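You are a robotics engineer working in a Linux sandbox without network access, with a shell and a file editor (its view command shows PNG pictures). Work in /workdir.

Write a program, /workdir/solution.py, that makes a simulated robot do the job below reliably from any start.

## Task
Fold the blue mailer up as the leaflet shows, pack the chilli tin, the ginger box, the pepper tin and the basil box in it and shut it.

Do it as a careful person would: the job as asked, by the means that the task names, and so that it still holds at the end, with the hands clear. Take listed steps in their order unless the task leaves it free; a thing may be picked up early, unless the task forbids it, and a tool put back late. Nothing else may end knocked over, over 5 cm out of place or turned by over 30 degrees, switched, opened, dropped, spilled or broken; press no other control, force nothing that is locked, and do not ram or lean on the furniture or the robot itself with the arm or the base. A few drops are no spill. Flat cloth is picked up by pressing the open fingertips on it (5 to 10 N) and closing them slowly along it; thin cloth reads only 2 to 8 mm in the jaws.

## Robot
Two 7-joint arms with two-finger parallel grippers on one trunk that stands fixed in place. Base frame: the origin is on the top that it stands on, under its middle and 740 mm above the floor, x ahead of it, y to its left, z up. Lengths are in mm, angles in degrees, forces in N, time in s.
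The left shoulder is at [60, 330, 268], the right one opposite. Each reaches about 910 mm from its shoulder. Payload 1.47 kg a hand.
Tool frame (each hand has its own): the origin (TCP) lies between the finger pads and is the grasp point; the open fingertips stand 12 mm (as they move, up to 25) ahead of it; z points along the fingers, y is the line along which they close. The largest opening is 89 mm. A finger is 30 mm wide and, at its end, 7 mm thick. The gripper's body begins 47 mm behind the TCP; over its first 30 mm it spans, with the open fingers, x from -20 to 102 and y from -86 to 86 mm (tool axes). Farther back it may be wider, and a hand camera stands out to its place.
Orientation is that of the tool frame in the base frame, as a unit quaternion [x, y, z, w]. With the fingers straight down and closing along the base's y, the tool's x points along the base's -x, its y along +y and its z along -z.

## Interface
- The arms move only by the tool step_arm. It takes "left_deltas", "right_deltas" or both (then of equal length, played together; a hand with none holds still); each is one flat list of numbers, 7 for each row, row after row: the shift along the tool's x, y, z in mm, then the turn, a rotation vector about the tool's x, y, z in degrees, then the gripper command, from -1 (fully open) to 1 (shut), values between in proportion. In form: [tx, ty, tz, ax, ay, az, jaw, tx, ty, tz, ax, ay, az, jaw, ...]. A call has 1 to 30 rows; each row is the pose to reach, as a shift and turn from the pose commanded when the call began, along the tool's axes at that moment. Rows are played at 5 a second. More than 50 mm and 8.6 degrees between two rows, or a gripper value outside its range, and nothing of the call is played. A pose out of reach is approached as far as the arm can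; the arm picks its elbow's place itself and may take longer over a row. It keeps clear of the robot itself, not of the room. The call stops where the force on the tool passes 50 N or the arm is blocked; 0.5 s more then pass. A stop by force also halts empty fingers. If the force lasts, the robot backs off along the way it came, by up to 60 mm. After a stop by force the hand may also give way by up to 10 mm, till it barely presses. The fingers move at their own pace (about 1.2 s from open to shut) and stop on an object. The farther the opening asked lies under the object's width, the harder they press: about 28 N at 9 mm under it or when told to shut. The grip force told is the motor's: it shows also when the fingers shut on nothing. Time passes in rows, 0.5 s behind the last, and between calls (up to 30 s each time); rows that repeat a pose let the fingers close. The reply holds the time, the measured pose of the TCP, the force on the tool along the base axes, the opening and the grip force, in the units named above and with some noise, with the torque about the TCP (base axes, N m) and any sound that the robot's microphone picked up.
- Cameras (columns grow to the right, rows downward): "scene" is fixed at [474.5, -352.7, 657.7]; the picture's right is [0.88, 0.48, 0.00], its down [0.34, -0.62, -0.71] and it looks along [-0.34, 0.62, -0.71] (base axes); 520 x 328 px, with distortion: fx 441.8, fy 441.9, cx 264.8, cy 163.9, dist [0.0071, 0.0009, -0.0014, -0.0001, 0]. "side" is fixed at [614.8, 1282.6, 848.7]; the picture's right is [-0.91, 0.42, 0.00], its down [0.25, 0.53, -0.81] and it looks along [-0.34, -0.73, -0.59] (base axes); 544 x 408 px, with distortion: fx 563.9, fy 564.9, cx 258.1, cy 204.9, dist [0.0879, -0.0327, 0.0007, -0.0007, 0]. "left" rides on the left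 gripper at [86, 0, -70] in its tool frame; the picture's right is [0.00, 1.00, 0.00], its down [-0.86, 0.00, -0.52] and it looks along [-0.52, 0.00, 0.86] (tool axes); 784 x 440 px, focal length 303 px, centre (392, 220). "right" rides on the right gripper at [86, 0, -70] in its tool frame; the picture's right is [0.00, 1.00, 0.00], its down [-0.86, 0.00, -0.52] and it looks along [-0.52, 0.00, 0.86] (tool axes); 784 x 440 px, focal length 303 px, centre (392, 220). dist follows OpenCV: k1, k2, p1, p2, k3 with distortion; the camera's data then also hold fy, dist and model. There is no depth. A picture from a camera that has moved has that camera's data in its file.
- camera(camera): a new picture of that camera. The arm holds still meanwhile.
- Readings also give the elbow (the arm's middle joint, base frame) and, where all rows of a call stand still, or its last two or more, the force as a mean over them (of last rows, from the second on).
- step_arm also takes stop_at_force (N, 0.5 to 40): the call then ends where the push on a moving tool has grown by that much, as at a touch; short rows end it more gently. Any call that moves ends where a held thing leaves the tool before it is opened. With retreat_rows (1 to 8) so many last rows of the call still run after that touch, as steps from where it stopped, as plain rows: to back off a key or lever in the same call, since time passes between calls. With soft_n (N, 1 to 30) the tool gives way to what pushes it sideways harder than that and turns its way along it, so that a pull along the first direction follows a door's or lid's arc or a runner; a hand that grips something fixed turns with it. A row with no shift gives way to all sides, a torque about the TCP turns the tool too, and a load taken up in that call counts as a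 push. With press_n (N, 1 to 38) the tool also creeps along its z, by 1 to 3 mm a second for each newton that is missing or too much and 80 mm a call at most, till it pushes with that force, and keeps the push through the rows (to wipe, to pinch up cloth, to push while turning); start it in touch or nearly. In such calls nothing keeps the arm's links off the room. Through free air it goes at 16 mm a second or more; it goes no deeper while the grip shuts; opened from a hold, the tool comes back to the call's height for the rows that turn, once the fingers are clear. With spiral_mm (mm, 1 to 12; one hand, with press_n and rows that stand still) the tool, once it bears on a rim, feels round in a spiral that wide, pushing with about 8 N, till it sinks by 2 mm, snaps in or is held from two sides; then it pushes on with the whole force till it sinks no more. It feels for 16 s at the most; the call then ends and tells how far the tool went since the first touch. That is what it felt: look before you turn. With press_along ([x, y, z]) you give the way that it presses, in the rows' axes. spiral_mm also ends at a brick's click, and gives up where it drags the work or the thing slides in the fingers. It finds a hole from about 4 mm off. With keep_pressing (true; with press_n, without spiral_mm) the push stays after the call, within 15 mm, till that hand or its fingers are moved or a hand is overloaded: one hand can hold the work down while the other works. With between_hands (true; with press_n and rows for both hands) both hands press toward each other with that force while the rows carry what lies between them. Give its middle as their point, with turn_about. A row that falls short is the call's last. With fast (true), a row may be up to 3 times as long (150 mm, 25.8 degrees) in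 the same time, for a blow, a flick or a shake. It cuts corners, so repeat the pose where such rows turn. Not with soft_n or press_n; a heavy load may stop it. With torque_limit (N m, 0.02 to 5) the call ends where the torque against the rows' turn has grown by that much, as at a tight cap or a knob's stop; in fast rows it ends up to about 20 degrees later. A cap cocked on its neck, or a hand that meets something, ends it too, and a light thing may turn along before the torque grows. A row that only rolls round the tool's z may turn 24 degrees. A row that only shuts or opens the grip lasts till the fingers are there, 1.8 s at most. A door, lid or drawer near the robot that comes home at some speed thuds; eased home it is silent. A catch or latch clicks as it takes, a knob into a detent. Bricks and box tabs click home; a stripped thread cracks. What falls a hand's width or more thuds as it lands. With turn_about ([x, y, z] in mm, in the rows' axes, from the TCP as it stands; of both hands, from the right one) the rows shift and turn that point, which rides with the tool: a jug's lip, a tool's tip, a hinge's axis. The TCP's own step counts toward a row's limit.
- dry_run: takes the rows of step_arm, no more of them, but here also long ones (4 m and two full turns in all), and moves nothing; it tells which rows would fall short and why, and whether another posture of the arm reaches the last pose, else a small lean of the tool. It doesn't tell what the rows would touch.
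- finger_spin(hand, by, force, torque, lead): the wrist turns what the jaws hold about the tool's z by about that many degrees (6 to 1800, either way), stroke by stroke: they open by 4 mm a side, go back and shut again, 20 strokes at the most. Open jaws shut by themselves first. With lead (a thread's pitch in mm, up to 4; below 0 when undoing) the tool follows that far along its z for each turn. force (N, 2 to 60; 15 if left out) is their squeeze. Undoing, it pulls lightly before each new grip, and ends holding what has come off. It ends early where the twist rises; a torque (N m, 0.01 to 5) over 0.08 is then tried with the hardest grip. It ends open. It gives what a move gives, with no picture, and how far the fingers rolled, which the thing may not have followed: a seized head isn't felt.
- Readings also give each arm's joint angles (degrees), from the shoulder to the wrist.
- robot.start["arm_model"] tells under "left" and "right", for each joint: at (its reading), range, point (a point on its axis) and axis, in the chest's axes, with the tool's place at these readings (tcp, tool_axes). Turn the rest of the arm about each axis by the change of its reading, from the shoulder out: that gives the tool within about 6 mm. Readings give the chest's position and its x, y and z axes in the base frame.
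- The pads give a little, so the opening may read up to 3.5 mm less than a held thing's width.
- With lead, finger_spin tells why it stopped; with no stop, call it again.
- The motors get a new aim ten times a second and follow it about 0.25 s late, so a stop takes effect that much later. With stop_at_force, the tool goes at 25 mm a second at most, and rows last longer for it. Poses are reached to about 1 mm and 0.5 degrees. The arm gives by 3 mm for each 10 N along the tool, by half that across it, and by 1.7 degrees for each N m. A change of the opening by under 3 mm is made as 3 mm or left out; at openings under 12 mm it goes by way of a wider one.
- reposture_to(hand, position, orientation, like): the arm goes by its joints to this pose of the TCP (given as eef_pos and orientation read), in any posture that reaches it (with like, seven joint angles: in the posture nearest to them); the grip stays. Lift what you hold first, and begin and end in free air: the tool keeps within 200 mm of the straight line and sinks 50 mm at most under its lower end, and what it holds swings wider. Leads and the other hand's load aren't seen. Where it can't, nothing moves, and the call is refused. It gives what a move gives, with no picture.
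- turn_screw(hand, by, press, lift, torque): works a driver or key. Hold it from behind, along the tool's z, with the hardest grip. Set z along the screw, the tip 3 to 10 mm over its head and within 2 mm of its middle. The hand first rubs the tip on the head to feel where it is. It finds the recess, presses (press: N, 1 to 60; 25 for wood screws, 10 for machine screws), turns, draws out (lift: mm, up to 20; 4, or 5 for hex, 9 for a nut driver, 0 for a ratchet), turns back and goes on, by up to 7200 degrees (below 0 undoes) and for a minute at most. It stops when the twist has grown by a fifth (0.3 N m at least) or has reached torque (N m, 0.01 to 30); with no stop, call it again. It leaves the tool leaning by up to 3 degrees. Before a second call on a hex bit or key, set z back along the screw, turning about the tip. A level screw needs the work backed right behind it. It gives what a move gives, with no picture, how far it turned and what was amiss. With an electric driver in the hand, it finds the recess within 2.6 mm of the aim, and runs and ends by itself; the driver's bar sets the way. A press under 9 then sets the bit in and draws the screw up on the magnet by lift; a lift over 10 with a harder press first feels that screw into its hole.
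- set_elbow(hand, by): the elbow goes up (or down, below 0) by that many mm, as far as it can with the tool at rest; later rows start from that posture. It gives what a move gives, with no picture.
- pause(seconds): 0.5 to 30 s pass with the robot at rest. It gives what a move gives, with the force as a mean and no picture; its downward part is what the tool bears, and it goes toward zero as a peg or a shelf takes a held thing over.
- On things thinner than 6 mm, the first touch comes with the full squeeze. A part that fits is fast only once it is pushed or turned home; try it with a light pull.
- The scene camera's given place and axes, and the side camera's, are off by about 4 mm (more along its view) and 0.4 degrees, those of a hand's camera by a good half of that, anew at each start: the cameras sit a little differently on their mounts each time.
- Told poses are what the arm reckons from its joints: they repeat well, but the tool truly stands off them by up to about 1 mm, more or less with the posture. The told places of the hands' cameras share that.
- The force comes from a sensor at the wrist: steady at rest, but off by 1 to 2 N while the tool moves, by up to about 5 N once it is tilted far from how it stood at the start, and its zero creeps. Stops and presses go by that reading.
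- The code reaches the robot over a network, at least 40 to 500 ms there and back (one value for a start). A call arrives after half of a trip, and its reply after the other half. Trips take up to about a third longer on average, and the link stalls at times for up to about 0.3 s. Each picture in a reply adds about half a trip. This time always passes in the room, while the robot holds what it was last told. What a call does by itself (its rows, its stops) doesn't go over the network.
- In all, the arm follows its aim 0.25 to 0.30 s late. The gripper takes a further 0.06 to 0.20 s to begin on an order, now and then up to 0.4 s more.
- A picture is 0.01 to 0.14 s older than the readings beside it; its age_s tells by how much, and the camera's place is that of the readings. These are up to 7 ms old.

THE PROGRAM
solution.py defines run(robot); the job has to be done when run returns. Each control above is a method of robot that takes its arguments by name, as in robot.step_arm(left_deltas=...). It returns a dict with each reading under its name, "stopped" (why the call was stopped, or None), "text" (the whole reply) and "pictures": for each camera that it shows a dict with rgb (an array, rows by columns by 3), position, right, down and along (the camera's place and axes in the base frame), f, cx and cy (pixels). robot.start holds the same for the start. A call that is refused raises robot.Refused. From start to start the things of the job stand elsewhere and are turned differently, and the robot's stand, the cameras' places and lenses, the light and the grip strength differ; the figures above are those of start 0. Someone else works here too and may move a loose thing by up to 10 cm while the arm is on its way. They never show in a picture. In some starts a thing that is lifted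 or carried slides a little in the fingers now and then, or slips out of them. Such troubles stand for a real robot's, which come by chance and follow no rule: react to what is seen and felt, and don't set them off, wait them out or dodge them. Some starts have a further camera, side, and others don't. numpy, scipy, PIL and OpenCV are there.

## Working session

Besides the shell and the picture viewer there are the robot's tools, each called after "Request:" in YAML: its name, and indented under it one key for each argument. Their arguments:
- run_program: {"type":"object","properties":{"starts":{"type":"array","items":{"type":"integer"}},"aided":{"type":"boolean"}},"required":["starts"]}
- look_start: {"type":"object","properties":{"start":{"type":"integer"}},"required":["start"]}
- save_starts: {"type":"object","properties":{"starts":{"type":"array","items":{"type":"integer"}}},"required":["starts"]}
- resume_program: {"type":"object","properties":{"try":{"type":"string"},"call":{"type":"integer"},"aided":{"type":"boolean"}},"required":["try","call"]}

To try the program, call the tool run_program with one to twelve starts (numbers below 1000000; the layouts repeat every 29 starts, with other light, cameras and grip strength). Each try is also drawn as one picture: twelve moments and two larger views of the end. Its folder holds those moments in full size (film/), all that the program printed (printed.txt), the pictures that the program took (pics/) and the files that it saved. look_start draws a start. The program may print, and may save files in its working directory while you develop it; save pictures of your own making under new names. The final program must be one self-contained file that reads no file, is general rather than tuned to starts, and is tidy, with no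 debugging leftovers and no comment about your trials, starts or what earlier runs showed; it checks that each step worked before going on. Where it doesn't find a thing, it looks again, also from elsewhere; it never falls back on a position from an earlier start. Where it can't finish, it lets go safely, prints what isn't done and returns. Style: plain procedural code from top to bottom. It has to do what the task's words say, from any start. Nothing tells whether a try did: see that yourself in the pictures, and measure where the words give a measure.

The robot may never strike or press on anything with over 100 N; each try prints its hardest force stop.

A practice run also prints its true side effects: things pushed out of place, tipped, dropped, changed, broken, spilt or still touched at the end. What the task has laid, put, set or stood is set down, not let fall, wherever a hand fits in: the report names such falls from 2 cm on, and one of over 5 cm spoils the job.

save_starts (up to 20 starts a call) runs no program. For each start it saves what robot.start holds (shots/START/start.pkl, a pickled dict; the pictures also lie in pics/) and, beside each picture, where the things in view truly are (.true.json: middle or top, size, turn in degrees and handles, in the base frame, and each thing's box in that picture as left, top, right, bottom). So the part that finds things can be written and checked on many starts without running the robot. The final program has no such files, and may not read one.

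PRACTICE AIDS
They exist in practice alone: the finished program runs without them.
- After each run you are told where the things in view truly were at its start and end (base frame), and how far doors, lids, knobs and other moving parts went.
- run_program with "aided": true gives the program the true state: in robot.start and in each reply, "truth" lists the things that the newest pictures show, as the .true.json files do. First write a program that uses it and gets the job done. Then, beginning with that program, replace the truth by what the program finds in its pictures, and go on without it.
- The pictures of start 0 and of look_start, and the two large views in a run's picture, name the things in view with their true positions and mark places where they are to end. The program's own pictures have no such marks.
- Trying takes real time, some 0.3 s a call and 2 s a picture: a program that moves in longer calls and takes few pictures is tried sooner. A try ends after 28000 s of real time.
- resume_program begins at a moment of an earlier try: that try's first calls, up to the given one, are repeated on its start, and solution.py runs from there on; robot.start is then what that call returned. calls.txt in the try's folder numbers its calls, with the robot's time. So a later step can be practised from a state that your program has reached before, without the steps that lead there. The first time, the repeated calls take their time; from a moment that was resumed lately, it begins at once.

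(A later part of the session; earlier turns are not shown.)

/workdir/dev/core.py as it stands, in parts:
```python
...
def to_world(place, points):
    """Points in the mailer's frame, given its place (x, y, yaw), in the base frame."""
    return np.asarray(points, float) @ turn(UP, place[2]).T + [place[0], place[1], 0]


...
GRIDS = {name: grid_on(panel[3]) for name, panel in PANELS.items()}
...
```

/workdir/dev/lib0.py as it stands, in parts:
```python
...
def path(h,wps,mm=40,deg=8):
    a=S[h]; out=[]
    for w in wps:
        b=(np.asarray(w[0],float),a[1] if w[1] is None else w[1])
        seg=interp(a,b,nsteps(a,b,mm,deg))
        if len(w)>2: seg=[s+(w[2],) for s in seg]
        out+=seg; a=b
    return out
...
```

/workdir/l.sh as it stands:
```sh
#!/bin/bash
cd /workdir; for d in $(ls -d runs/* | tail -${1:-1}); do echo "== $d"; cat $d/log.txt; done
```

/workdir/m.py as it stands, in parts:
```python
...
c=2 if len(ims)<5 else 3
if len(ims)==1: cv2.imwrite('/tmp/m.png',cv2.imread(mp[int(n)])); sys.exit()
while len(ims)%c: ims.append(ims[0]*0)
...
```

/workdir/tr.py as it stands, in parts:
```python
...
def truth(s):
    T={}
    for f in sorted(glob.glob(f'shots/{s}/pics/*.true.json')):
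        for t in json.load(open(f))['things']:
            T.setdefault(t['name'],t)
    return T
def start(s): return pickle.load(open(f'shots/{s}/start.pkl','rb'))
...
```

```bash
cd /workdir; ./l.sh | sed -E 's/ (rfe|rbe|lfe|lbe|ro|lo|rt|lt|ri|li)=[0-9]+//g' | cut -c1-170
```

```text
== runs/033_start89
## 2 t=589 start ([332.0, -55.0, 2.0], -90.0, 0) front=89 back=90 rw=80
  #3 t=593 l tip [-162.6   97.7  131.9] F [-1.1  0.4 -0.2] oF [ 0.3 -0.5 -0.4] op 0.0 17.1  
  #4 t=599 l tip [-70.4  30.9 131.6] F [-2.2 -0.6 -0.5] oF [ 1.4  0.4 -0.5] op 0.0 16.3  
## 6 t=601 pushed ([334.0, -55.0, 2.0], -90.0, 0) front=89 back=90 rw=80 lw=145
  #7 t=605 l tip [-163.7   98.5  132.2] F [-0.1  0.6 -0.2] oF [-0.  -0.4 -0.4] op 0.0 16.8  
## 9 t=605 wing ([334.0, -54.0, 2.0], -90.0, 0) back=90 rw=80 lw=82
  #10 t=608 l tip [-113.7  -22.9   87.7] F [-1.   0.7 -0.2] oF [ 0.3 -0.4 -0.4] op 0.0 17.5  
  #11 t=610 l tip [-114.   -22.5   65. ] F [-1.1  0.8 -0.3] oF [ 0.1 -0.4 -0.5] op 0.0 17.2  
  #12 t=611 l tip [-112.5  -21.2   62.3] F [-4.3 -4.8 17.5] oF [ 0.5 -0.3 -0.4] op 0.0 16.3  
  #13 t=612 l tip [-112.6  -21.2   62.4] F [-2.2  0.6 13.8] oF [ 0.3 -0.4 -0.4] op 0.0 17.0  
  #14 t=614 l tip [-113.5  -21.2   62.2] F [-0.3 -0.5 13.9] oF [-0.  -0.5 -0.4] op 0.0 17.3  
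## 15 t=614 rimhold ([334.0, -55.0, 2.0], -90.0, 0) front=89 back=90 rw=80 lw=82
  #16 t=617 r tip [ 62.2  55.4 189.2] F [ 2.1 -1.9  4.7] oF [-1.   0.3 13.4] op 3.2 19.7  
## 19 t=619 tilted ([336.0, -54.0, 2.0], -89.0, 0) front=90 back=88 lid=2 flap=48 rw=80 lw=82
  #20 t=621 r tip [ 62.2  56.9 191.1] F [-3.1 -0.7  1.7] oF [-1.1  0.2 13.9] op 3.2 19.4  
  #21 t=623 r tip [ 62.8  56.9 191. ] F [-0.4 -0.6 -0.3] oF [-1.2  0.5 13.7] op 40.0 0.1  
  #22 t=624 r tip [ 62.5  28.8 249.5] F [-0.2 -0.7 -0.3] oF [-1.   0.3 13.5] op 40.0 0.1  
## 24 t=624 flap ([336.0, -54.0, 2.0], -89.0, 0) front=90 back=90 flap=24 rw=80 lw=82
  #25 t=626 r tip [ 63.9  25.4 273. ] F [-0.2 -0.6 -0.2] oF [-1.1  0.1 14.1] op 40.0 0.1  
  #26 t=629 r tip [ 14.5  36.8 270.2] F [ 0.1 -0.7 -0.7] oF [-1.2  0.4 13.4] op 40.0 0.1  
  #27 t=630 r tip [ 14.7  36.  255.7] F [ 0.1 -0.5 -0.2] oF [-1.   0.5 13.7] op 0.0 18.5  
  #28 t=632 r tip [ 15.   22.9 229. ] F [ 1.3 -1.2  3.7] oF [-1.   0.3 13.7] op 0.0 16.9  
## 30 t=632 down ([336.0, -54.0, 2.0], -89.0, 0) front=90 back=90 lid=2 flap=36 rw=80 lw=82
  #31 t=635 r tip [ 14.9   3.7 200.8] F [ 0.9 -2.   3.7] oF [-1.1  0.4 13.9] op 0.0 16.8  
## 33 t=635 down ([336.0, -54.0, 2.0], -89.0, 0) front=90 back=90 lid=2 flap=73 rw=80 lw=82
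  #34 t=638 r tip [ 14.7   9.5 162. ] F [-0.  -2.1  3.1] oF [-1.1  0.6 13.5] op 0.0 16.9  
## 36 t=638 down ([336.0, -54.0, 2.0], -89.0, 0) front=90 back=90 flap=122 rw=80 lw=82
  #38 t=645 r tip [ 15.9  17.6 253.8] F [-0.2 -0.7 -0.7] oF [-1.1  0.5 13.5] op 0.0 19.1  
## 40 t=645 flap ([336.0, -54.0, 2.0], -89.0, 0) front=90 back=90 flap=69 rw=80 lw=82
  #41 t=648 r tip [ -0.2  49.5 225.8] F [ 0.2 -0.5 -0.5] oF [-1.2  0.7 13.6] op 51.2 0.1  
  #42 t=652 r tip [ -0.   47.5 172.8] F [ 0.2 -1.3  1.7] oF [-1.2  0.8 13.4] op 56.3 0.6  
## 44 t=652 shut ([336.0, -54.0, 2.0], -89.0, 0) front=90 back=90 flap=104 rw=80 lw=82
  #45 t=655 r tip [  0.1   4.3 149.2] F [-0.1  0.1  4. ] oF [-1.2  0.7 13.7] op 46.1 2.7  
## 47 t=655 shut ([336.0, -54.0, 2.0], -89.0, 0) front=90 back=91 lid=20 flap=106 rw=80 lw=82
  #48 t=658 r tip [ -1.  -14.4 112.9] F [ 0.7 -0.8  5.3] oF [-1.1  0.7 13.2] op 60.2 3.6  
## 50 t=658 shut ([336.0, -54.0, 2.0], -89.0, 0) front=90 back=91 lid=41 flap=108 rw=88 lw=88
  #51 t=660 r tip [ -0.9 -22.3  95.3] F [-2.7  0.8  2.4] oF [-1.3  0.7 13.3] op 60.2 3.4  
## 53 t=660 shut ([336.0, -54.0, 2.0], -89.0, 0) front=90 back=91 lid=53 flap=109 rw=88 lw=88
  #54 t=662 r tip [ -0.5 -25.3  83.4] F [-1.4  0.1  2.5] oF [-1.3  0.9 13.3] op 59.5 3.3  
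## 56 t=662 shut ([336.0, -54.0, 2.0], -89.0, 0) front=90 back=91 lid=61 flap=109 rw=88 lw=88
  #57 t=664 r tip [ -0.5 -32.7  70.4] F [ 0.3 -0.7  2.7] oF [-1.3  0.7 13.4] op 58.2 0.3  
## 59 t=664 shut ([336.0, -54.0, 2.0], -89.0, 0) front=89 back=91 lid=84 flap=95 rw=89 lw=89
  #60 t=666 r tip [  0.6 -32.9 127.6] F [-0.1 -0.5 -0.5] oF [-1.6  0.9 13.4] op 57.9 0.0  
## 62 t=666 up ([336.0, -54.0, 2.0], -89.0, 0) front=89 back=91 lid=84 flap=95 rw=89 lw=89
  #63 t=669 r tip [  0.4 -42.2 125.2] F [ 0.2 -0.6 -0.8] oF [-1.1  0.9 13.5] op 0.0 17.9  
  #64 t=672 r tip [ -0.7 -41.4  61.4] F [ 1.3 -1.7  6.9] oF [-1.   0.6 13.3] op 0.0 17.1  
## 66 t=672 pressed ([336.0, -54.0, 2.0], -89.0, 0) front=89 back=91 lid=92 flap=88 rw=89 lw=89
  #68 t=678 r tip [  0.5 -42.5 121.2] F [-0.1 -0.7 -0.6] oF [-0.9  0.9 13.1] op 0.0 18.1  
## 70 t=678 up ([336.0, -54.0, 2.0], -89.0, 0) front=89 back=91 lid=91 flap=88 rw=89 lw=89
  #71 t=680 l tip [-117.4  -23.9   75.4] F [-0.5  0.9 -0.2] oF [-0.  -0.8 -0.7] op 0.0 17.5  
  #72 t=680 l tip [-117.   -24.   126.4] F [-0.1  0.6  0.3] oF [ 0.1 -0.7 -0.5] op 0.0 16.5  
  #73 t=683 r tip [307.4  77.9 144.6] F [-0.1 -0.6 -0.5] oF [-0.4  0.5 -0.5] op 0.0 17.9  
  #74 t=685 r tip [309.   77.2 144.4] F [ 0.1 -0.6 -0.6] oF [-0.5  0.7 -0.3] op 0.0 17.9  
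  #75 t=686 l tip [-415.2   89.5  144.6] F [-0.2  0.6  0.3] oF [-0.  -0.8 -0.2] op 0.0 16.8  
  #76 t=688 l tip [-414.    89.9  144.7] F [-0.3  0.7 -0.1] oF [ 0.2 -0.6 -0.2] op 0.0 16.8  
## 79 t=698 end ([336.0, -54.0, 2.0], -89.0, 0) front=89 back=91 lid=91 flap=88 rw=89 lw=89
end 79 698.2 [-6.0, -16.9, 1.0, 144.5, 0.3, 52.4, 129.7] [-5.7, -17.0, 0.6, 144.6, 0.3, 52.2, 129.5]
```

View /workdir/runs/033_start89/film.png

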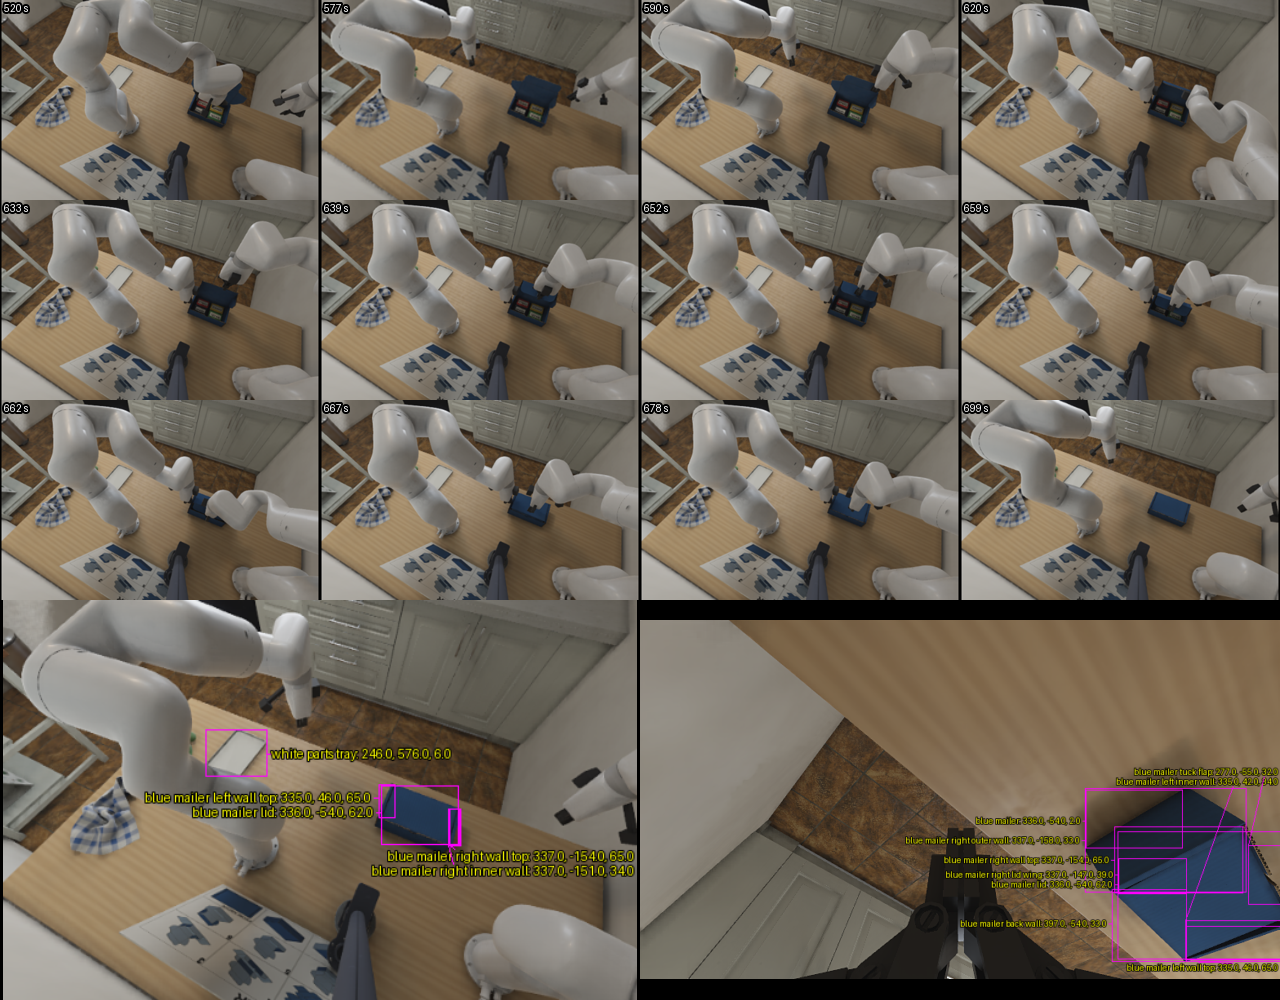

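```bash
cd /workdir && cat dev/m5.py | tail -40; ls shots/2 shots/2/pics; ls runs/030_start89 runs/030_start89/pics | head -20; cat runs/030_start89/pics/*left.json | head -30; cat tr.py
```

```text
    sr,=roll_strokes(s); reach(h,sr[0]); set_jaw(h,sr[0][2])
    for a,b in ((0,4),(4,9),(9,11),(11,13),(13,15),(15,17),(17,99)):
        follow(h,sr[a:b],8 if a else 20); look('roll',(h,))
    move(h,[S['aim'][h]]*6); look('squeezed',(h,'scene'))
def goto(x,y): return np.array([x,y,S['place'][2]+wrap(-90-S['place'][2])])
def main():
    V=variant(); print('variant',V); see('start')
    goal=np.array([320,0,270.])
    room,h,hold,(st,)=best_plan(S['place'],*front_lift()); press_down(OTHER[h],hold,32,keep_pressing=True)
    DBG['v']=2
    lead=lift_edge(h,st[0],(0,-1),*[(16,32),(16,40),(18,32),(14,36)][V]); follow(h,lead+st[1:],12,8); dwell(2); look('pushed')
    DBG['v']=1
    follow(h,[shifted(st[8],[0,-10,30])],25); let_go(OTHER[h])
    see('front'); need('front',45)
    places=carry_path(S['place'],goal)
    room,h,g=max(((min(arm_room(h,[placed(p,g) for p in places])[1].min(),best_plan(goal,*back_crease([g]),[h])[0]),h,g) for h in HANDS for g in front_grips()),key=lambda a:a[0])
    print('carry',room,h,g[0]); o=OTHER[h]
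    park(o); pinch(h,g); look('gripped'); carry(h,g,goal)
    room,_,hold,(st,)=best_plan(S['place'],*back_crease([aimed(h)]),[h])
    press_down(o,hold,20); follow(h,st,15); dwell(2); look('lifted'); let_go(o); park(o); follow(h,st[::-1],20); see('down')
    room,_,hold,(st,)=best_plan(S['place'],*back_fold(),[h]); press_down(o,hold,22)
    let_go(h); rise(h,125); see('let go')
    reach(h,shifted(st[0],[0,25,0])); follow(h,st,25); dwell(); look('back pushed')
    follow(h,st[::-2][:8],49); see('back'); need('back',65)
    let_go(o); rise(h,290); park(h)
    R,L='right','left'
    room,h,g,(be,fe,sl)=best_plan(goto(330,50),side_fold(1)[0],[fingers([-72,-61.5,14],180)],[R]); print('side',room)
    park(R); pinch(L,g); look('pinched'); carry(L,g,goto(330,50)); follow(L,[shifted(aimed(L),-2*UP)])
    ears(R,1,be,fe); strip(R,1,sl)
    g=fingers([72,-61.5,14],0); DBG['v']=2; pinch(R,g); let_go(L); rise(L,125); DBG['v']=1; see('handed'); carry(R,aimed(R),goto(330,-50))
    room,h,g,(be,fe,sl)=best_plan(S['place'],side_fold(-1)[0],[g],[L]); print('side',room)
    ears(L,-1,be,fe); park(L); carry(R,aimed(R),goto(330,50))
    room,h,g,(br,)=best_plan(S['place'],[brace_strokes(-1)],[g],[L]); print('brace',room,heading(br[0][1][:,0])); DBG['v']=2
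    set_jaw(L,88); reach(L,br[0]); resync(L); look('brace',(L,'scene'))
    for a,b in ((0,4),(4,7),(7,10),(10,99)):
        follow(L,br[a:b],3,3); look('brace',(L,))
    move(L,[S['aim'][L]]*6,press_n=[22,15,22,10][V],press_along=(-S['aim'][L][1][2]).tolist()); S['hold'][L]='press'; see('braced',(L,'scene',R)); need('back',84)
    let_go(R); rise(R,170); see('free',(R,)); roll(R,1); need('right inner',70); need('right top',60)
    S['hold'][R]='clamp'; set_jaw(L,88); let_go(L); rise(L,125); park(L); see('clamped'); carry(R,aimed(R),goto(330,-50))
    strip(L,-1,sl); roll(L,-1); set_jaw(L,40); set_jaw(R,40); rise(L,170); rise(R,170); S['hold'][R]=None; park(L); park(R); see('done',('scene','side'))
shots/2:
pics
start.pkl

shots/2/pics:
000_left.json
000_left.png
000_left.true.json
000_right.json
000_right.png
000_right.true.json
000_scene.json
000_scene.png
000_scene.true.json
000_side.json
000_side.png
000_side.true.json
runs/030_start89:
calls.txt
film
film.png
log.txt
pics
printed.txt
solution.py

runs/030_start89/pics:
160_left.json
160_left.png
161_scene.json
161_scene.png
162_right.json
162_right.png
165_left.json
165_left.png
167_left.json
167_left.png
{"position": [329.9, 232.9, 239.9], "right": [0.9959, -0.0178, -0.0881], "down": [0.0304, -0.8557, 0.5166], "along": [-0.0846, -0.5172, -0.8516], "f": 302.7, "cx": 392.0, "cy": 220.0, "age_s": 0.038}{"position": [349.7, 234.6, 172.0], "right": [0.9992, -0.0178, 0.0362], "down": [-0.0338, -0.8571, 0.514], "along": [0.0219, -0.5149, -0.8569], "f": 302.7, "cx": 392.0, "cy": 220.0, "age_s": 0.051}{"position": [353.6, 234.9, 160.0], "right": [0.9992, -0.0179, 0.0377], "down": [-0.0348, -0.8571, 0.5139], "along": [0.0231, -0.5148, -0.8571], "f": 302.7, "cx": 392.0, "cy": 220.0, "age_s": 0.022}{"position": [343.6, 235.0,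 155.3], "right": [0.9992, -0.0177, 0.037], "down": [-0.0342, -0.8573, 0.5136], "along": [0.0225, -0.5145, -0.8572], "f": 302.7, "cx": 392.0, "cy": 220.0, "age_s": 0.022}{"position": [336.4, 234.7, 150.3], "right": [0.9992, -0.0181, 0.0379], "down": [-0.0351, -0.8571, 0.514], "along": [0.0233, -0.5149, -0.8569], "f": 302.7, "cx": 392.0, "cy": 220.0, "age_s": 0.032}{"position": [337.3, 233.9, 148.1], "right": [0.9989, -0.0165, 0.0441], "down": [-0.0369, -0.8563, 0.5152], "along": [0.0293, -0.5162, -0.856], "f": 302.7, "cx": 392.0, "cy": 220.0, "age_s": 0.049}{"position": [339.2, 232.9, 141.6], "right": [0.9987, -0.0184, 0.0496], "down": [-0.0414, -0.8543, 0.5182], "along": [0.0328, -0.5196, -0.8538], "f": 302.7, "cx": 392.0, "cy": 220.0, "age_s": 0.04}{"position": [338.5, 233.1, 140.6], "right": [0.9984, -0.0182, 0.0529], "down": [-0.0431, -0.8542, 0.5182], "along": [0.0357, -0.5196, -0.8536], "f": 302.7, "cx": 392.0, "cy": 220.0, "age_s": 0.046}{"position": [338.3, 233.5, 139.9], "right": [0.9986, -0.0176, 0.0504], "down": [-0.0411, -0.8546, 0.5177], "along": [0.034, -0.5191, -0.854], "f": 302.7, "cx": 392.0, "cy": 220.0, "age_s": 0.031}{"position": [320.3, 265.3, 140.7], "right": [1.0, 0.0032, 0.0027], "down": [0.0014, -0.8589, 0.512], "along": [0.004, -0.512, -0.8589], "f": 302.7, "cx": 392.0, "cy": 220.0, "age_s": 0.039}{"position": [320.0, 298.2, 139.7], "right": [1.0, 0.0015, 0.0031], "down": [-0.0004, -0.8574, 0.5147], "along": [0.0035, -0.5147, -0.8573], "f": 302.7, "cx": 392.0, "cy": 220.0, "age_s": 0.042}{"position": [320.4, 107.7, 170.0], "right": [1.0, 0.0013, 0.0035], "down": [-0.0007, -0.8571, 0.5152], "along": [0.0036, -0.5152, -0.8571], "f": 302.7, "cx": 392.0, "cy": 220.0, "age_s": 0.026}{"position": [319.9, 179.6, 240.4], "right": [1.0, 0.0012, 0.0036],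 "down": [-0.0009, -0.8573, 0.5149], "along": [0.0036, -0.5149, -0.8573], "f": 302.7, "cx": 392.0, "cy": 220.0, "age_s": 0.032}{"position": [230.6, 41.9, 126.7], "right": [-0.001, 1.0, -0.0006], "down": [0.853, 0.0012, 0.522], "along": [0.522, -0.0, -0.853], "f": 302.7, "cx": 392.0, "cy": 220.0, "age_s": 0.033}{"position": [230.4, 41.7, 103.3], "right": [-0.0003, 1.0, 0.0013], "down": [0.8537, -0.0004, 0.5207], "along": [0.5207, 0.0013, -0.8537], "f": 302.7, "cx": 392.0, "cy": 220.0, "age_s": 0.023}{"position": [230.1, 45.2, 104.0], "right": [0.0001, 1.0, -0.003], "down": [0.8536, 0.0014, 0.5209], "along": [0.5209, -0.0026, -0.8536], "f": 302.7, "cx": 392.0, "cy": 220.0, "age_s": 0.029}{"position": [230.5, 48.5, 104.8], "right": [0.0002, 1.0, 0.0059], "down": [0.8556, -0.0033, 0.5178], "along": [0.5178, 0.0049, -0.8555], "f": 302.7, "cx": 392.0, "cy": 220.0, "age_s": 0.028}{"position": [230.3, 50.6, 104.4], "right": [0.0013, 1.0, 0.0015], "down": [0.855, -0.002, 0.5185], "along": [0.5185, 0.0006, -0.855], "f": 302.7, "cx": 392.0, "cy": 220.0, "age_s": 0.047}{"position": [230.4, 50.8, 103.4], "right": [0.001, 1.0, 0.0017], "down": [0.8553, -0.0018, 0.5181], "along": [0.5181, 0.0009, -0.8553], "f": 302.7, "cx": 392.0, "cy": 220.0, "age_s": 0.027}{"position": [230.4, 50.8, 103.4], "right": [0.001, 1.0, 0.0017], "down": [0.8554, -0.0018, 0.518], "along": [0.518, 0.001, -0.8554], "f": 302.7, "cx": 392.0, "cy": 220.0, "age_s": 0.036}{"position": [230.4, 50.8, 240.1], "right": [0.0013, 1.0, 0.0017], "down": [0.8551, -0.0021, 0.5184], "along": [0.5184, 0.0008, -0.8551], "f": 302.7, "cx": 392.0, "cy": 220.0, "age_s": 0.04}import json,glob,pickle,numpy as np
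def truth(s):
    T={}
    for f in sorted(glob.glob(f'shots/{s}/pics/*.true.json')):
        for t in json.load(open(f))['things']:
            T.setdefault(t['name'],t)
    return T
def start(s): return pickle.load(open(f'shots/{s}/start.pkl','rb'))
if __name__=='__main__':
  for s in range(29):
    T=truth(s); d=start(s)
    print(s, 'L',d['left_eef_pos'],'R',d['right_eef_pos'],'sh',d['arm_model']['left']['point'][0],d['arm_model']['right']['point'][0],d['chest position'],d['chest axes'][0],list(d['pictures']))
    for n,t in T.items():
        if 'moves' in t: continue
        print('    ',n,t.get('centre',t.get('top')),t.get('size'),t.get('yaw'))
```

```bash
cd /workdir && python - <<'E'
import cv2,numpy as np,os
ims=[]
for s,c in [(11,'scene'),(40,'scene'),(69,'scene'),(20,'scene'),(49,'scene'),(27,'scene'),(56,'scene'),(28,'scene'),(57,'scene'),(15,'scene'),(24,'scene'),(53,'scene')]:
    im=cv2.resize(cv2.imread(f'shots/{s}/pics/000_{c}.png'),(520,328)); cv2.putText(im,f'{s}',(5,20),0,.7,(0,255,255),2); ims.append(im)
cv2.imwrite('/tmp/m.png',np.vstack([np.hstack(ims[i:i+3]) for i in range(0,12,3)]))
import tr
d=tr.start(0); print({k:(v if k!='rgb' else v.shape) for k,v in d['pictures']['scene'].items()}); print({k:(v if k!='rgb' else (v.shape,v.dtype)) for k,v in d['pictures']['left'].items()})
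for s in (0,11,20,27,28,15,24):
    T={}
    for k in range(s,150,29):
        if os.path.exists(f'shots/{k}'): T.update(tr.truth(k))
    print(s,[(n[:12],t['centre'][:2],t.get('yaw'),t.get('size')) for n,t in T.items() if 'moves' not in t and 'tin' not in n and 'box' not in n and 'inside' not in n and 'goal' not in n])
E
```

```text
{'position': array([ 474.5, -352.7,  657.7]), 'right': array([0.8752, 0.4837, 0.    ]), 'down': array([ 0.343 , -0.6206, -0.7051]), 'along': array([-0.3411,  0.6171, -0.7091]), 'f': 441.8, 'cx': 264.8, 'cy': 163.9, 'fy': 441.9, 'dist': array([ 0.0071,  0.0009, -0.0014, -0.0001,  0.    ]), 'model': 'radial', 'age_s': 0.103, 'rgb': (328, 520, 3)}
{'position': array([-16.8, 730.4, 335.3]), 'right': array([ 9.0e-04,  1.0e+00, -3.3e-03]), 'down': array([0.856 , 0.0009, 0.517 ]), 'along': array([ 0.517 , -0.0033, -0.856 ]), 'f': 302.7, 'cx': 392.0, 'cy': 220.0, 'age_s': 0.045, 'rgb': ((440, 784, 3), dtype('uint8'))}
0 [('blue mailer', [214.0, 170.0], 56.0, [206.0, 123.0, 3.0]), ('green napkin', [203.0, 836.0], None, None), ('blue checked', [-76.0, 843.0], None, None), ('white parts ', [223.0, 585.0], 97.0, [130.0, 330.0, 12.0])]
11 [('blue mailer', [111.0, -209.0], -46.0, [206.0, 123.0, 3.0]), ('white parts ', [391.0, -447.0], -57.0, [130.0, 330.0, 12.0]), ('mailer leafl', [442.0, 63.0], -52.0, [420.0, 193.0, 265.0])]
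20 [('blue mailer', [153.0, -122.0], 12.0, [206.0, 123.0, 3.0]), ('white parts ', [426.0, 193.0], 28.0, [130.0, 330.0, 12.0]), ('green napkin', [593.0, 377.0], None, None)]
27 [('blue mailer', [498.0, -298.0], 112.0, [206.0, 123.0, 3.0])]
28 [('blue mailer', [149.0, -129.0], -75.0, [206.0, 123.0, 3.0]), ('mailer leafl', [543.0, -31.0], -69.0, [420.0, 193.0, 265.0]), ('green napkin', [147.0, -786.0], None, None), ('white parts ', [272.0, -507.0], -69.0, [130.0, 330.0, 12.0])]
15 [('blue mailer', [226.0, -252.0], 83.0, [206.0, 123.0, 3.0]), ('white parts ', [162.0, 166.0], -91.0, [130.0, 330.0, 12.0])]
24 [('blue mailer', [230.0, -156.0], 80.0, [206.0, 123.0, 3.0]), ('white parts ', [233.0, 204.0], 91.0, [130.0, 330.0, 12.0])]
```

View /tmp/m.png

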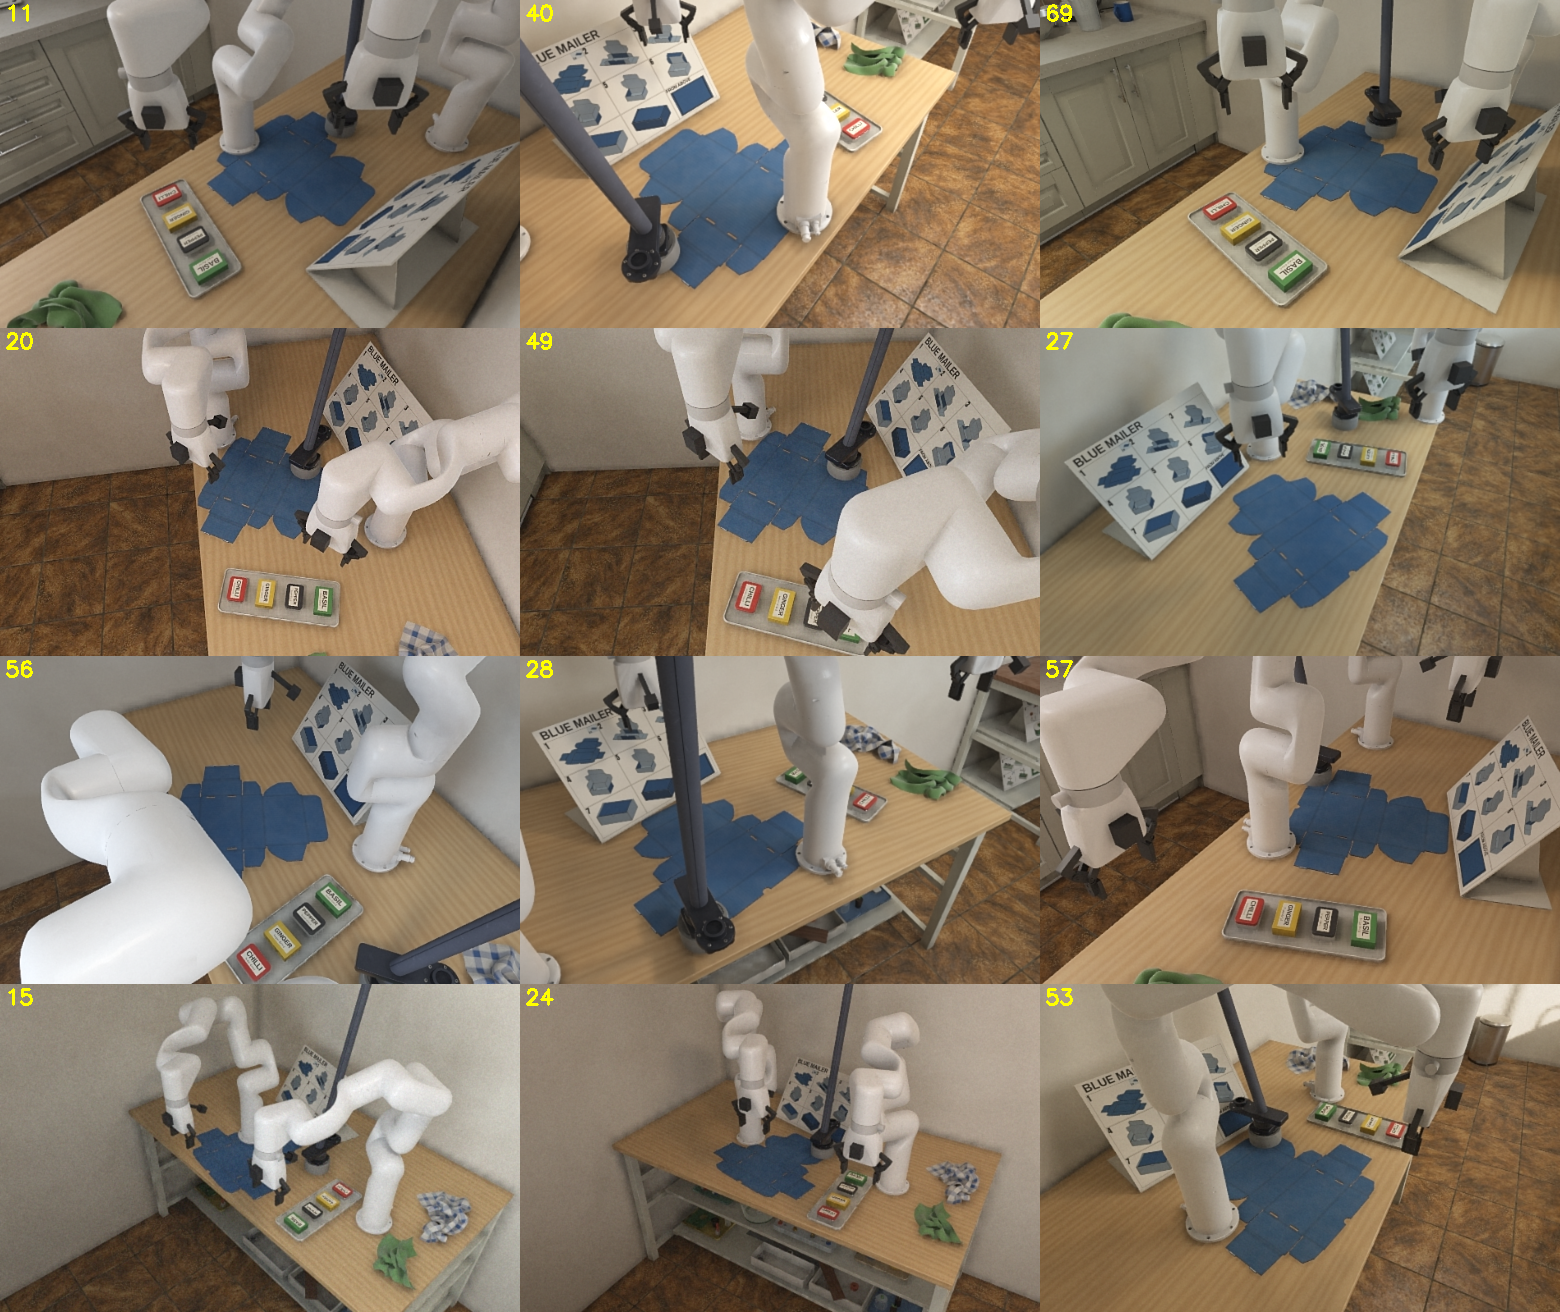

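```bash
cd /workdir && cat > /tmp/c.py <<'E'
exec(open('dev/chk.py').read())
import os,collections
C=collections.Counter()
for s in sorted(int(k) for k in os.listdir('shots')):
    d=tr.start(s); m=tr.truth(s).get('blue mailer'); out=[]
    if not m: print(s,'no mailer'); continue
    P=to_world((*m['centre'][:2],m['yaw']),np.vstack([g*[.9,.9,1] for g in GRIDS.values()]))
    for n,p in d['pictures'].items():
        C[n,p.get('model')]+=1
        Q=(P-p['position'])@np.array([p['right'],p['down'],p['along']]).T; xy=Q[:,:2]/Q[:,2:]*p['f']+[p['cx'],p['cy']]; H,W=p['rgb'].shape[:2]
        ok=(Q[:,2]>0)&(xy>0).all(1)&(xy<[W-1,H-1]).all(1); c=p['rgb'][xy[ok,1].astype(int),xy[ok,0].astype(int)].astype(float); t=(c[:,2]-c[:,0])/(c[:,2]+c[:,0]+1)
        b=t>.2
        out.append(f"{n[:2]} {b.sum()/len(P):.2f} "+(f"{np.median(t[b]):.2f} {np.median(c[b],0).astype(int)}" if b.sum()>5 else '-')+(f" k{p['dist'][0]:.2f}" if 'dist' in p else ''))
    print(s,' | '.join(out),int(d['left_eef_pos'][2]),int(d['right_eef_pos'][2]))
print(C)
E
python /tmp/c.py
```

```text
0 sc 0.83 0.25 [ 74 101 125] k0.01 | ri 0.00 - | le 0.35 0.26 [ 66  89 113] | si 0.43 0.22 [61 80 96] k0.09 265 290
1 sc 0.92 0.34 [37 55 74] k0.01 | ri 0.10 0.29 [ 59  81 108] | le 0.54 0.29 [52 72 93] | si 0.81 0.28 [55 76 99] k0.09 332 245
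2 sc 0.90 0.27 [ 63  87 109] k0.01 | ri 0.20 0.23 [ 65  87 106] | le 0.07 0.25 [58 80 98] | si 0.95 0.26 [56 78 96] k0.09 253 257
3 sc 0.89 0.29 [47 66 86] k0.01 | ri 0.28 0.26 [58 79 98] | le 0.27 0.23 [54 72 88] | si 0.90 0.27 [56 75 97] k0.09 244 277
4 sc 0.83 0.26 [46 63 80] k0.01 | ri 0.00 - | le 0.33 0.24 [58 75 94] | si 0.88 0.25 [53 71 90] k0.09 312 267
5 sc 0.67 0.29 [49 70 90] k0.01 | ri 0.22 0.26 [ 66  88 114] | le 0.33 0.27 [ 64  86 111] | si 0.79 0.25 [55 74 93] k0.09 325 334
6 sc 0.85 0.25 [ 65  87 109] k0.01 | ri 0.12 0.23 [ 76 102 125] | le 0.30 0.25 [ 73  97 124] | si 0.69 0.26 [52 69 89] k0.09 294 335
7 sc 0.90 0.24 [59 77 96] k0.01 | ri 0.45 0.23 [ 72  96 117] | le 0.50 0.29 [51 72 93] | si 0.86 0.26 [54 73 93] k0.09 236 301
8 sc 0.85 0.29 [52 73 95] k0.01 | ri 0.00 - | le 0.42 0.25 [59 78 98] | si 0.26 0.23 [44 58 71] k0.09 342 267
9 sc 0.83 0.26 [51 69 86] k0.01 | ri 0.14 0.24 [58 78 97] | le 0.10 0.29 [51 73 93] | si 0.77 0.32 [44 65 85] k0.09 242 316
10 sc 0.92 0.25 [59 79 98] k0.01 | ri 0.11 0.24 [ 66  87 110] | le 0.53 0.28 [49 67 88] | si 0.93 0.26 [53 71 91] k0.09 342 322
11 sc 0.89 0.30 [45 62 83] k0.01 | ri 0.24 0.31 [51 72 97] | le 0.13 0.32 [39 57 77] | si 0.76 0.31 [41 58 77] k0.09 340 247
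12 sc 0.79 0.26 [54 71 91] k0.01 | ri 0.12 0.25 [ 69  93 117] | le 0.55 0.28 [ 57  79 101] | si 0.30 0.28 [48 66 85] k0.09 324 249
13 sc 0.75 0.25 [52 70 87] k0.01 | ri 0.03 0.29 [ 58  81 105] | le 0.32 0.25 [55 74 90] | si 0.92 0.27 [49 67 86] k0.09 304 235
14 sc 0.84 0.25 [ 62  83 104] k0.01 | ri 0.21 0.31 [ 65  95 126] | le 0.53 0.23 [53 68 86] | si 0.38 0.28 [53 75 96] k0.09 268 256
15 sc 0.51 0.30 [50 70 94] k0.01 | ri 0.02 0.29 [ 59  81 107] | le 0.03 0.31 [ 56  79 105] | si 0.83 0.36 [ 47  73 103] k0.09 272 237
16 sc 0.94 0.26 [51 70 88] k0.01 | ri 0.08 0.25 [ 73  97 122] | le 0.45 0.26 [ 59  79 101] | si 0.96 0.26 [ 65  89 113] k0.09 271 249
17 sc 0.68 0.26 [52 72 89] k0.01 | ri 0.05 0.23 [ 62  82 101] | le 0.38 0.25 [ 60  81 101] | si 0.36 0.25 [54 73 90] k0.09 342 267
18 sc 0.84 0.24 [56 72 91] k0.01 | ri 0.16 0.27 [ 68  92 118] | le 0.51 0.32 [ 60  86 116] | si 0.74 0.26 [53 71 90] k0.09 342 334
19 sc 0.83 0.25 [ 69  92 114] k0.01 | ri 0.22 0.25 [ 75 100 125] | le 0.42 0.26 [55 75 94] | si 0.83 0.24 [51 68 84] k0.09 316 306
20 sc 0.74 0.25 [59 77 98] k0.01 | ri 0.15 0.24 [ 69  91 116] | le 0.06 0.21 [ 84 110 131] | si 0.79 0.24 [ 65  86 107] k0.09 312 334
21 sc 0.73 0.23 [60 77 96] k0.01 | ri 0.00 - | le 0.18 0.27 [ 76 101 131] | si 0.63 0.24 [49 63 81] k0.09 339 271
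22 sc 0.78 0.29 [ 58  80 105] k0.01 | ri 0.10 0.31 [ 57  81 108] | le 0.33 0.30 [49 70 92] | si 0.82 0.32 [ 52  76 102] k0.09 290 264
23 sc 0.74 0.24 [50 68 84] k0.01 | ri 0.04 0.23 [ 65  84 102] | le 0.30 0.26 [ 60  82 103] | si 0.90 0.25 [50 68 84] k0.09 240 241
24 sc 0.86 0.25 [47 62 78] k0.01 | ri 0.22 0.26 [ 62  82 107] | le 0.01 0.30 [39 55 73] | si 0.95 0.29 [48 67 88] k0.09 291 300
25 sc 0.88 0.28 [ 65  92 117] k0.01 | ri 0.00 - | le 0.25 0.23 [ 75  98 121] | si 0.93 0.32 [ 57  85 112] k0.09 342 289
26 sc 0.34 0.26 [51 70 89] k0.01 | ri 0.06 0.26 [ 79 108 136] | le 0.42 0.28 [ 67  93 120] | si 0.54 0.28 [54 75 96] k0.09 342 301
27 sc 0.97 0.33 [ 57  84 113] k0.01 | ri 0.89 0.30 [ 59  82 107] | le 0.80 0.31 [ 64  91 121] | si 0.96 0.29 [ 64  89 116] k0.09 338 277
28 sc 0.70 0.27 [53 71 92] k0.01 | ri 0.41 0.26 [46 62 80] | le 0.11 0.27 [46 63 82] | si 0.89 0.28 [39 52 69] k0.09 260 342
29 sc 0.81 0.28 [53 74 93] k0.01 | ri 0.21 0.27 [ 73  99 126] | le 0.39 0.27 [ 64  87 111] | si 0.70 0.29 [54 76 98] k0.09 315 327
30 sc 0.92 0.25 [48 65 82] k0.01 | ri 0.38 0.26 [58 77 98] | le 0.52 0.26 [49 66 83] | si 0.83 0.29 [50 70 90] k0.09 322 314
31 sc 0.91 0.28 [47 66 84] k0.01 | ri 0.21 0.25 [ 61  81 102] | le 0.18 0.27 [ 59  83 103] | si 0.91 0.26 [ 64  86 109] k0.09 303 311
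40 sc 0.77 0.24 [ 78 103 128] k0.01 | ri 0.28 0.26 [ 78 105 133] | le 0.00 - | si 0.40 0.21 [ 66  85 104] k0.09 232 334
44 sc 0.59 0.29 [ 55  77 101] k0.01 | ri 0.06 0.31 [ 67  96 128] | le 0.02 0.24 [ 72  93 120] | si 0.71 0.25 [53 70 89] k0.09 255 247
49 sc 0.80 0.26 [59 78 99] k0.01 | ri 0.15 0.23 [ 88 120 144] | le 0.00 - | si 0.84 0.32 [ 64  94 124] k0.09 319 294
53 sc 0.79 0.24 [57 76 93] k0.01 | ri 0.03 0.24 [ 84 112 137] | le 0.18 0.25 [ 61  84 103] | si 0.73 0.25 [60 80 99] k0.09 327 263
56 sc 0.74 0.32 [50 72 99] k0.01 | ri 0.82 0.32 [ 54  77 104] | le 0.64 0.31 [ 55  78 105] | si 0.98 0.29 [ 57  78 103] k0.09 258 243
57 sc 0.81 0.23 [50 64 81] k0.01 | ri 0.19 0.24 [58 74 93] | le 0.25 0.24 [59 78 96] | si 0.71 0.24 [60 79 99] k0.09 333 243
60 sc 0.91 0.29 [38 53 69] k0.01 | ri 0.07 0.21 [62 79 97] | le 0.27 0.23 [47 61 75] | si 0.83 0.23 [35 46 57] k0.09 343 237
69 sc 0.90 0.26 [54 75 92] k0.01 | ri 0.15 0.25 [ 68  91 113] | le 0.00 - | si 0.75 0.24 [ 65  87 105] k0.09 213 320
85 sc 0.96 0.31 [ 56  79 105] k0.01 | ri 0.98 0.30 [ 65  93 124] | le 0.28 0.29 [ 62  86 112] | si 0.93 0.32 [ 53  78 104] k0.09 240 342
86 sc 0.85 0.31 [40 57 76] k0.01 | ri 0.24 0.25 [37 48 61] | le 0.10 0.30 [44 62 82] | si 0.92 0.31 [49 68 92] k0.09 212 261
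89 sc 0.93 0.31 [49 70 95] k0.01 | ri 0.21 0.31 [ 54  76 103] | le 0.28 0.31 [ 53  75 101] | si 0.96 0.30 [45 62 83] k0.09 344 295
118 sc 0.90 0.28 [47 64 83] k0.01 | ri 0.42 0.24 [ 63  84 104] | le 0.29 0.31 [ 59  86 115] | si 0.94 0.27 [52 72 91] k0.09 343 337
147 sc 0.71 0.26 [51 68 88] k0.01 | ri 0.21 0.23 [ 65  84 105] | le 0.27 0.22 [60 76 95] | si 0.68 0.22 [48 62 77] k0.09 343 325
Counter({('scene', 'radial'): 45, ('right', None): 45, ('left', None): 45, ('side', 'radial'): 45})
```

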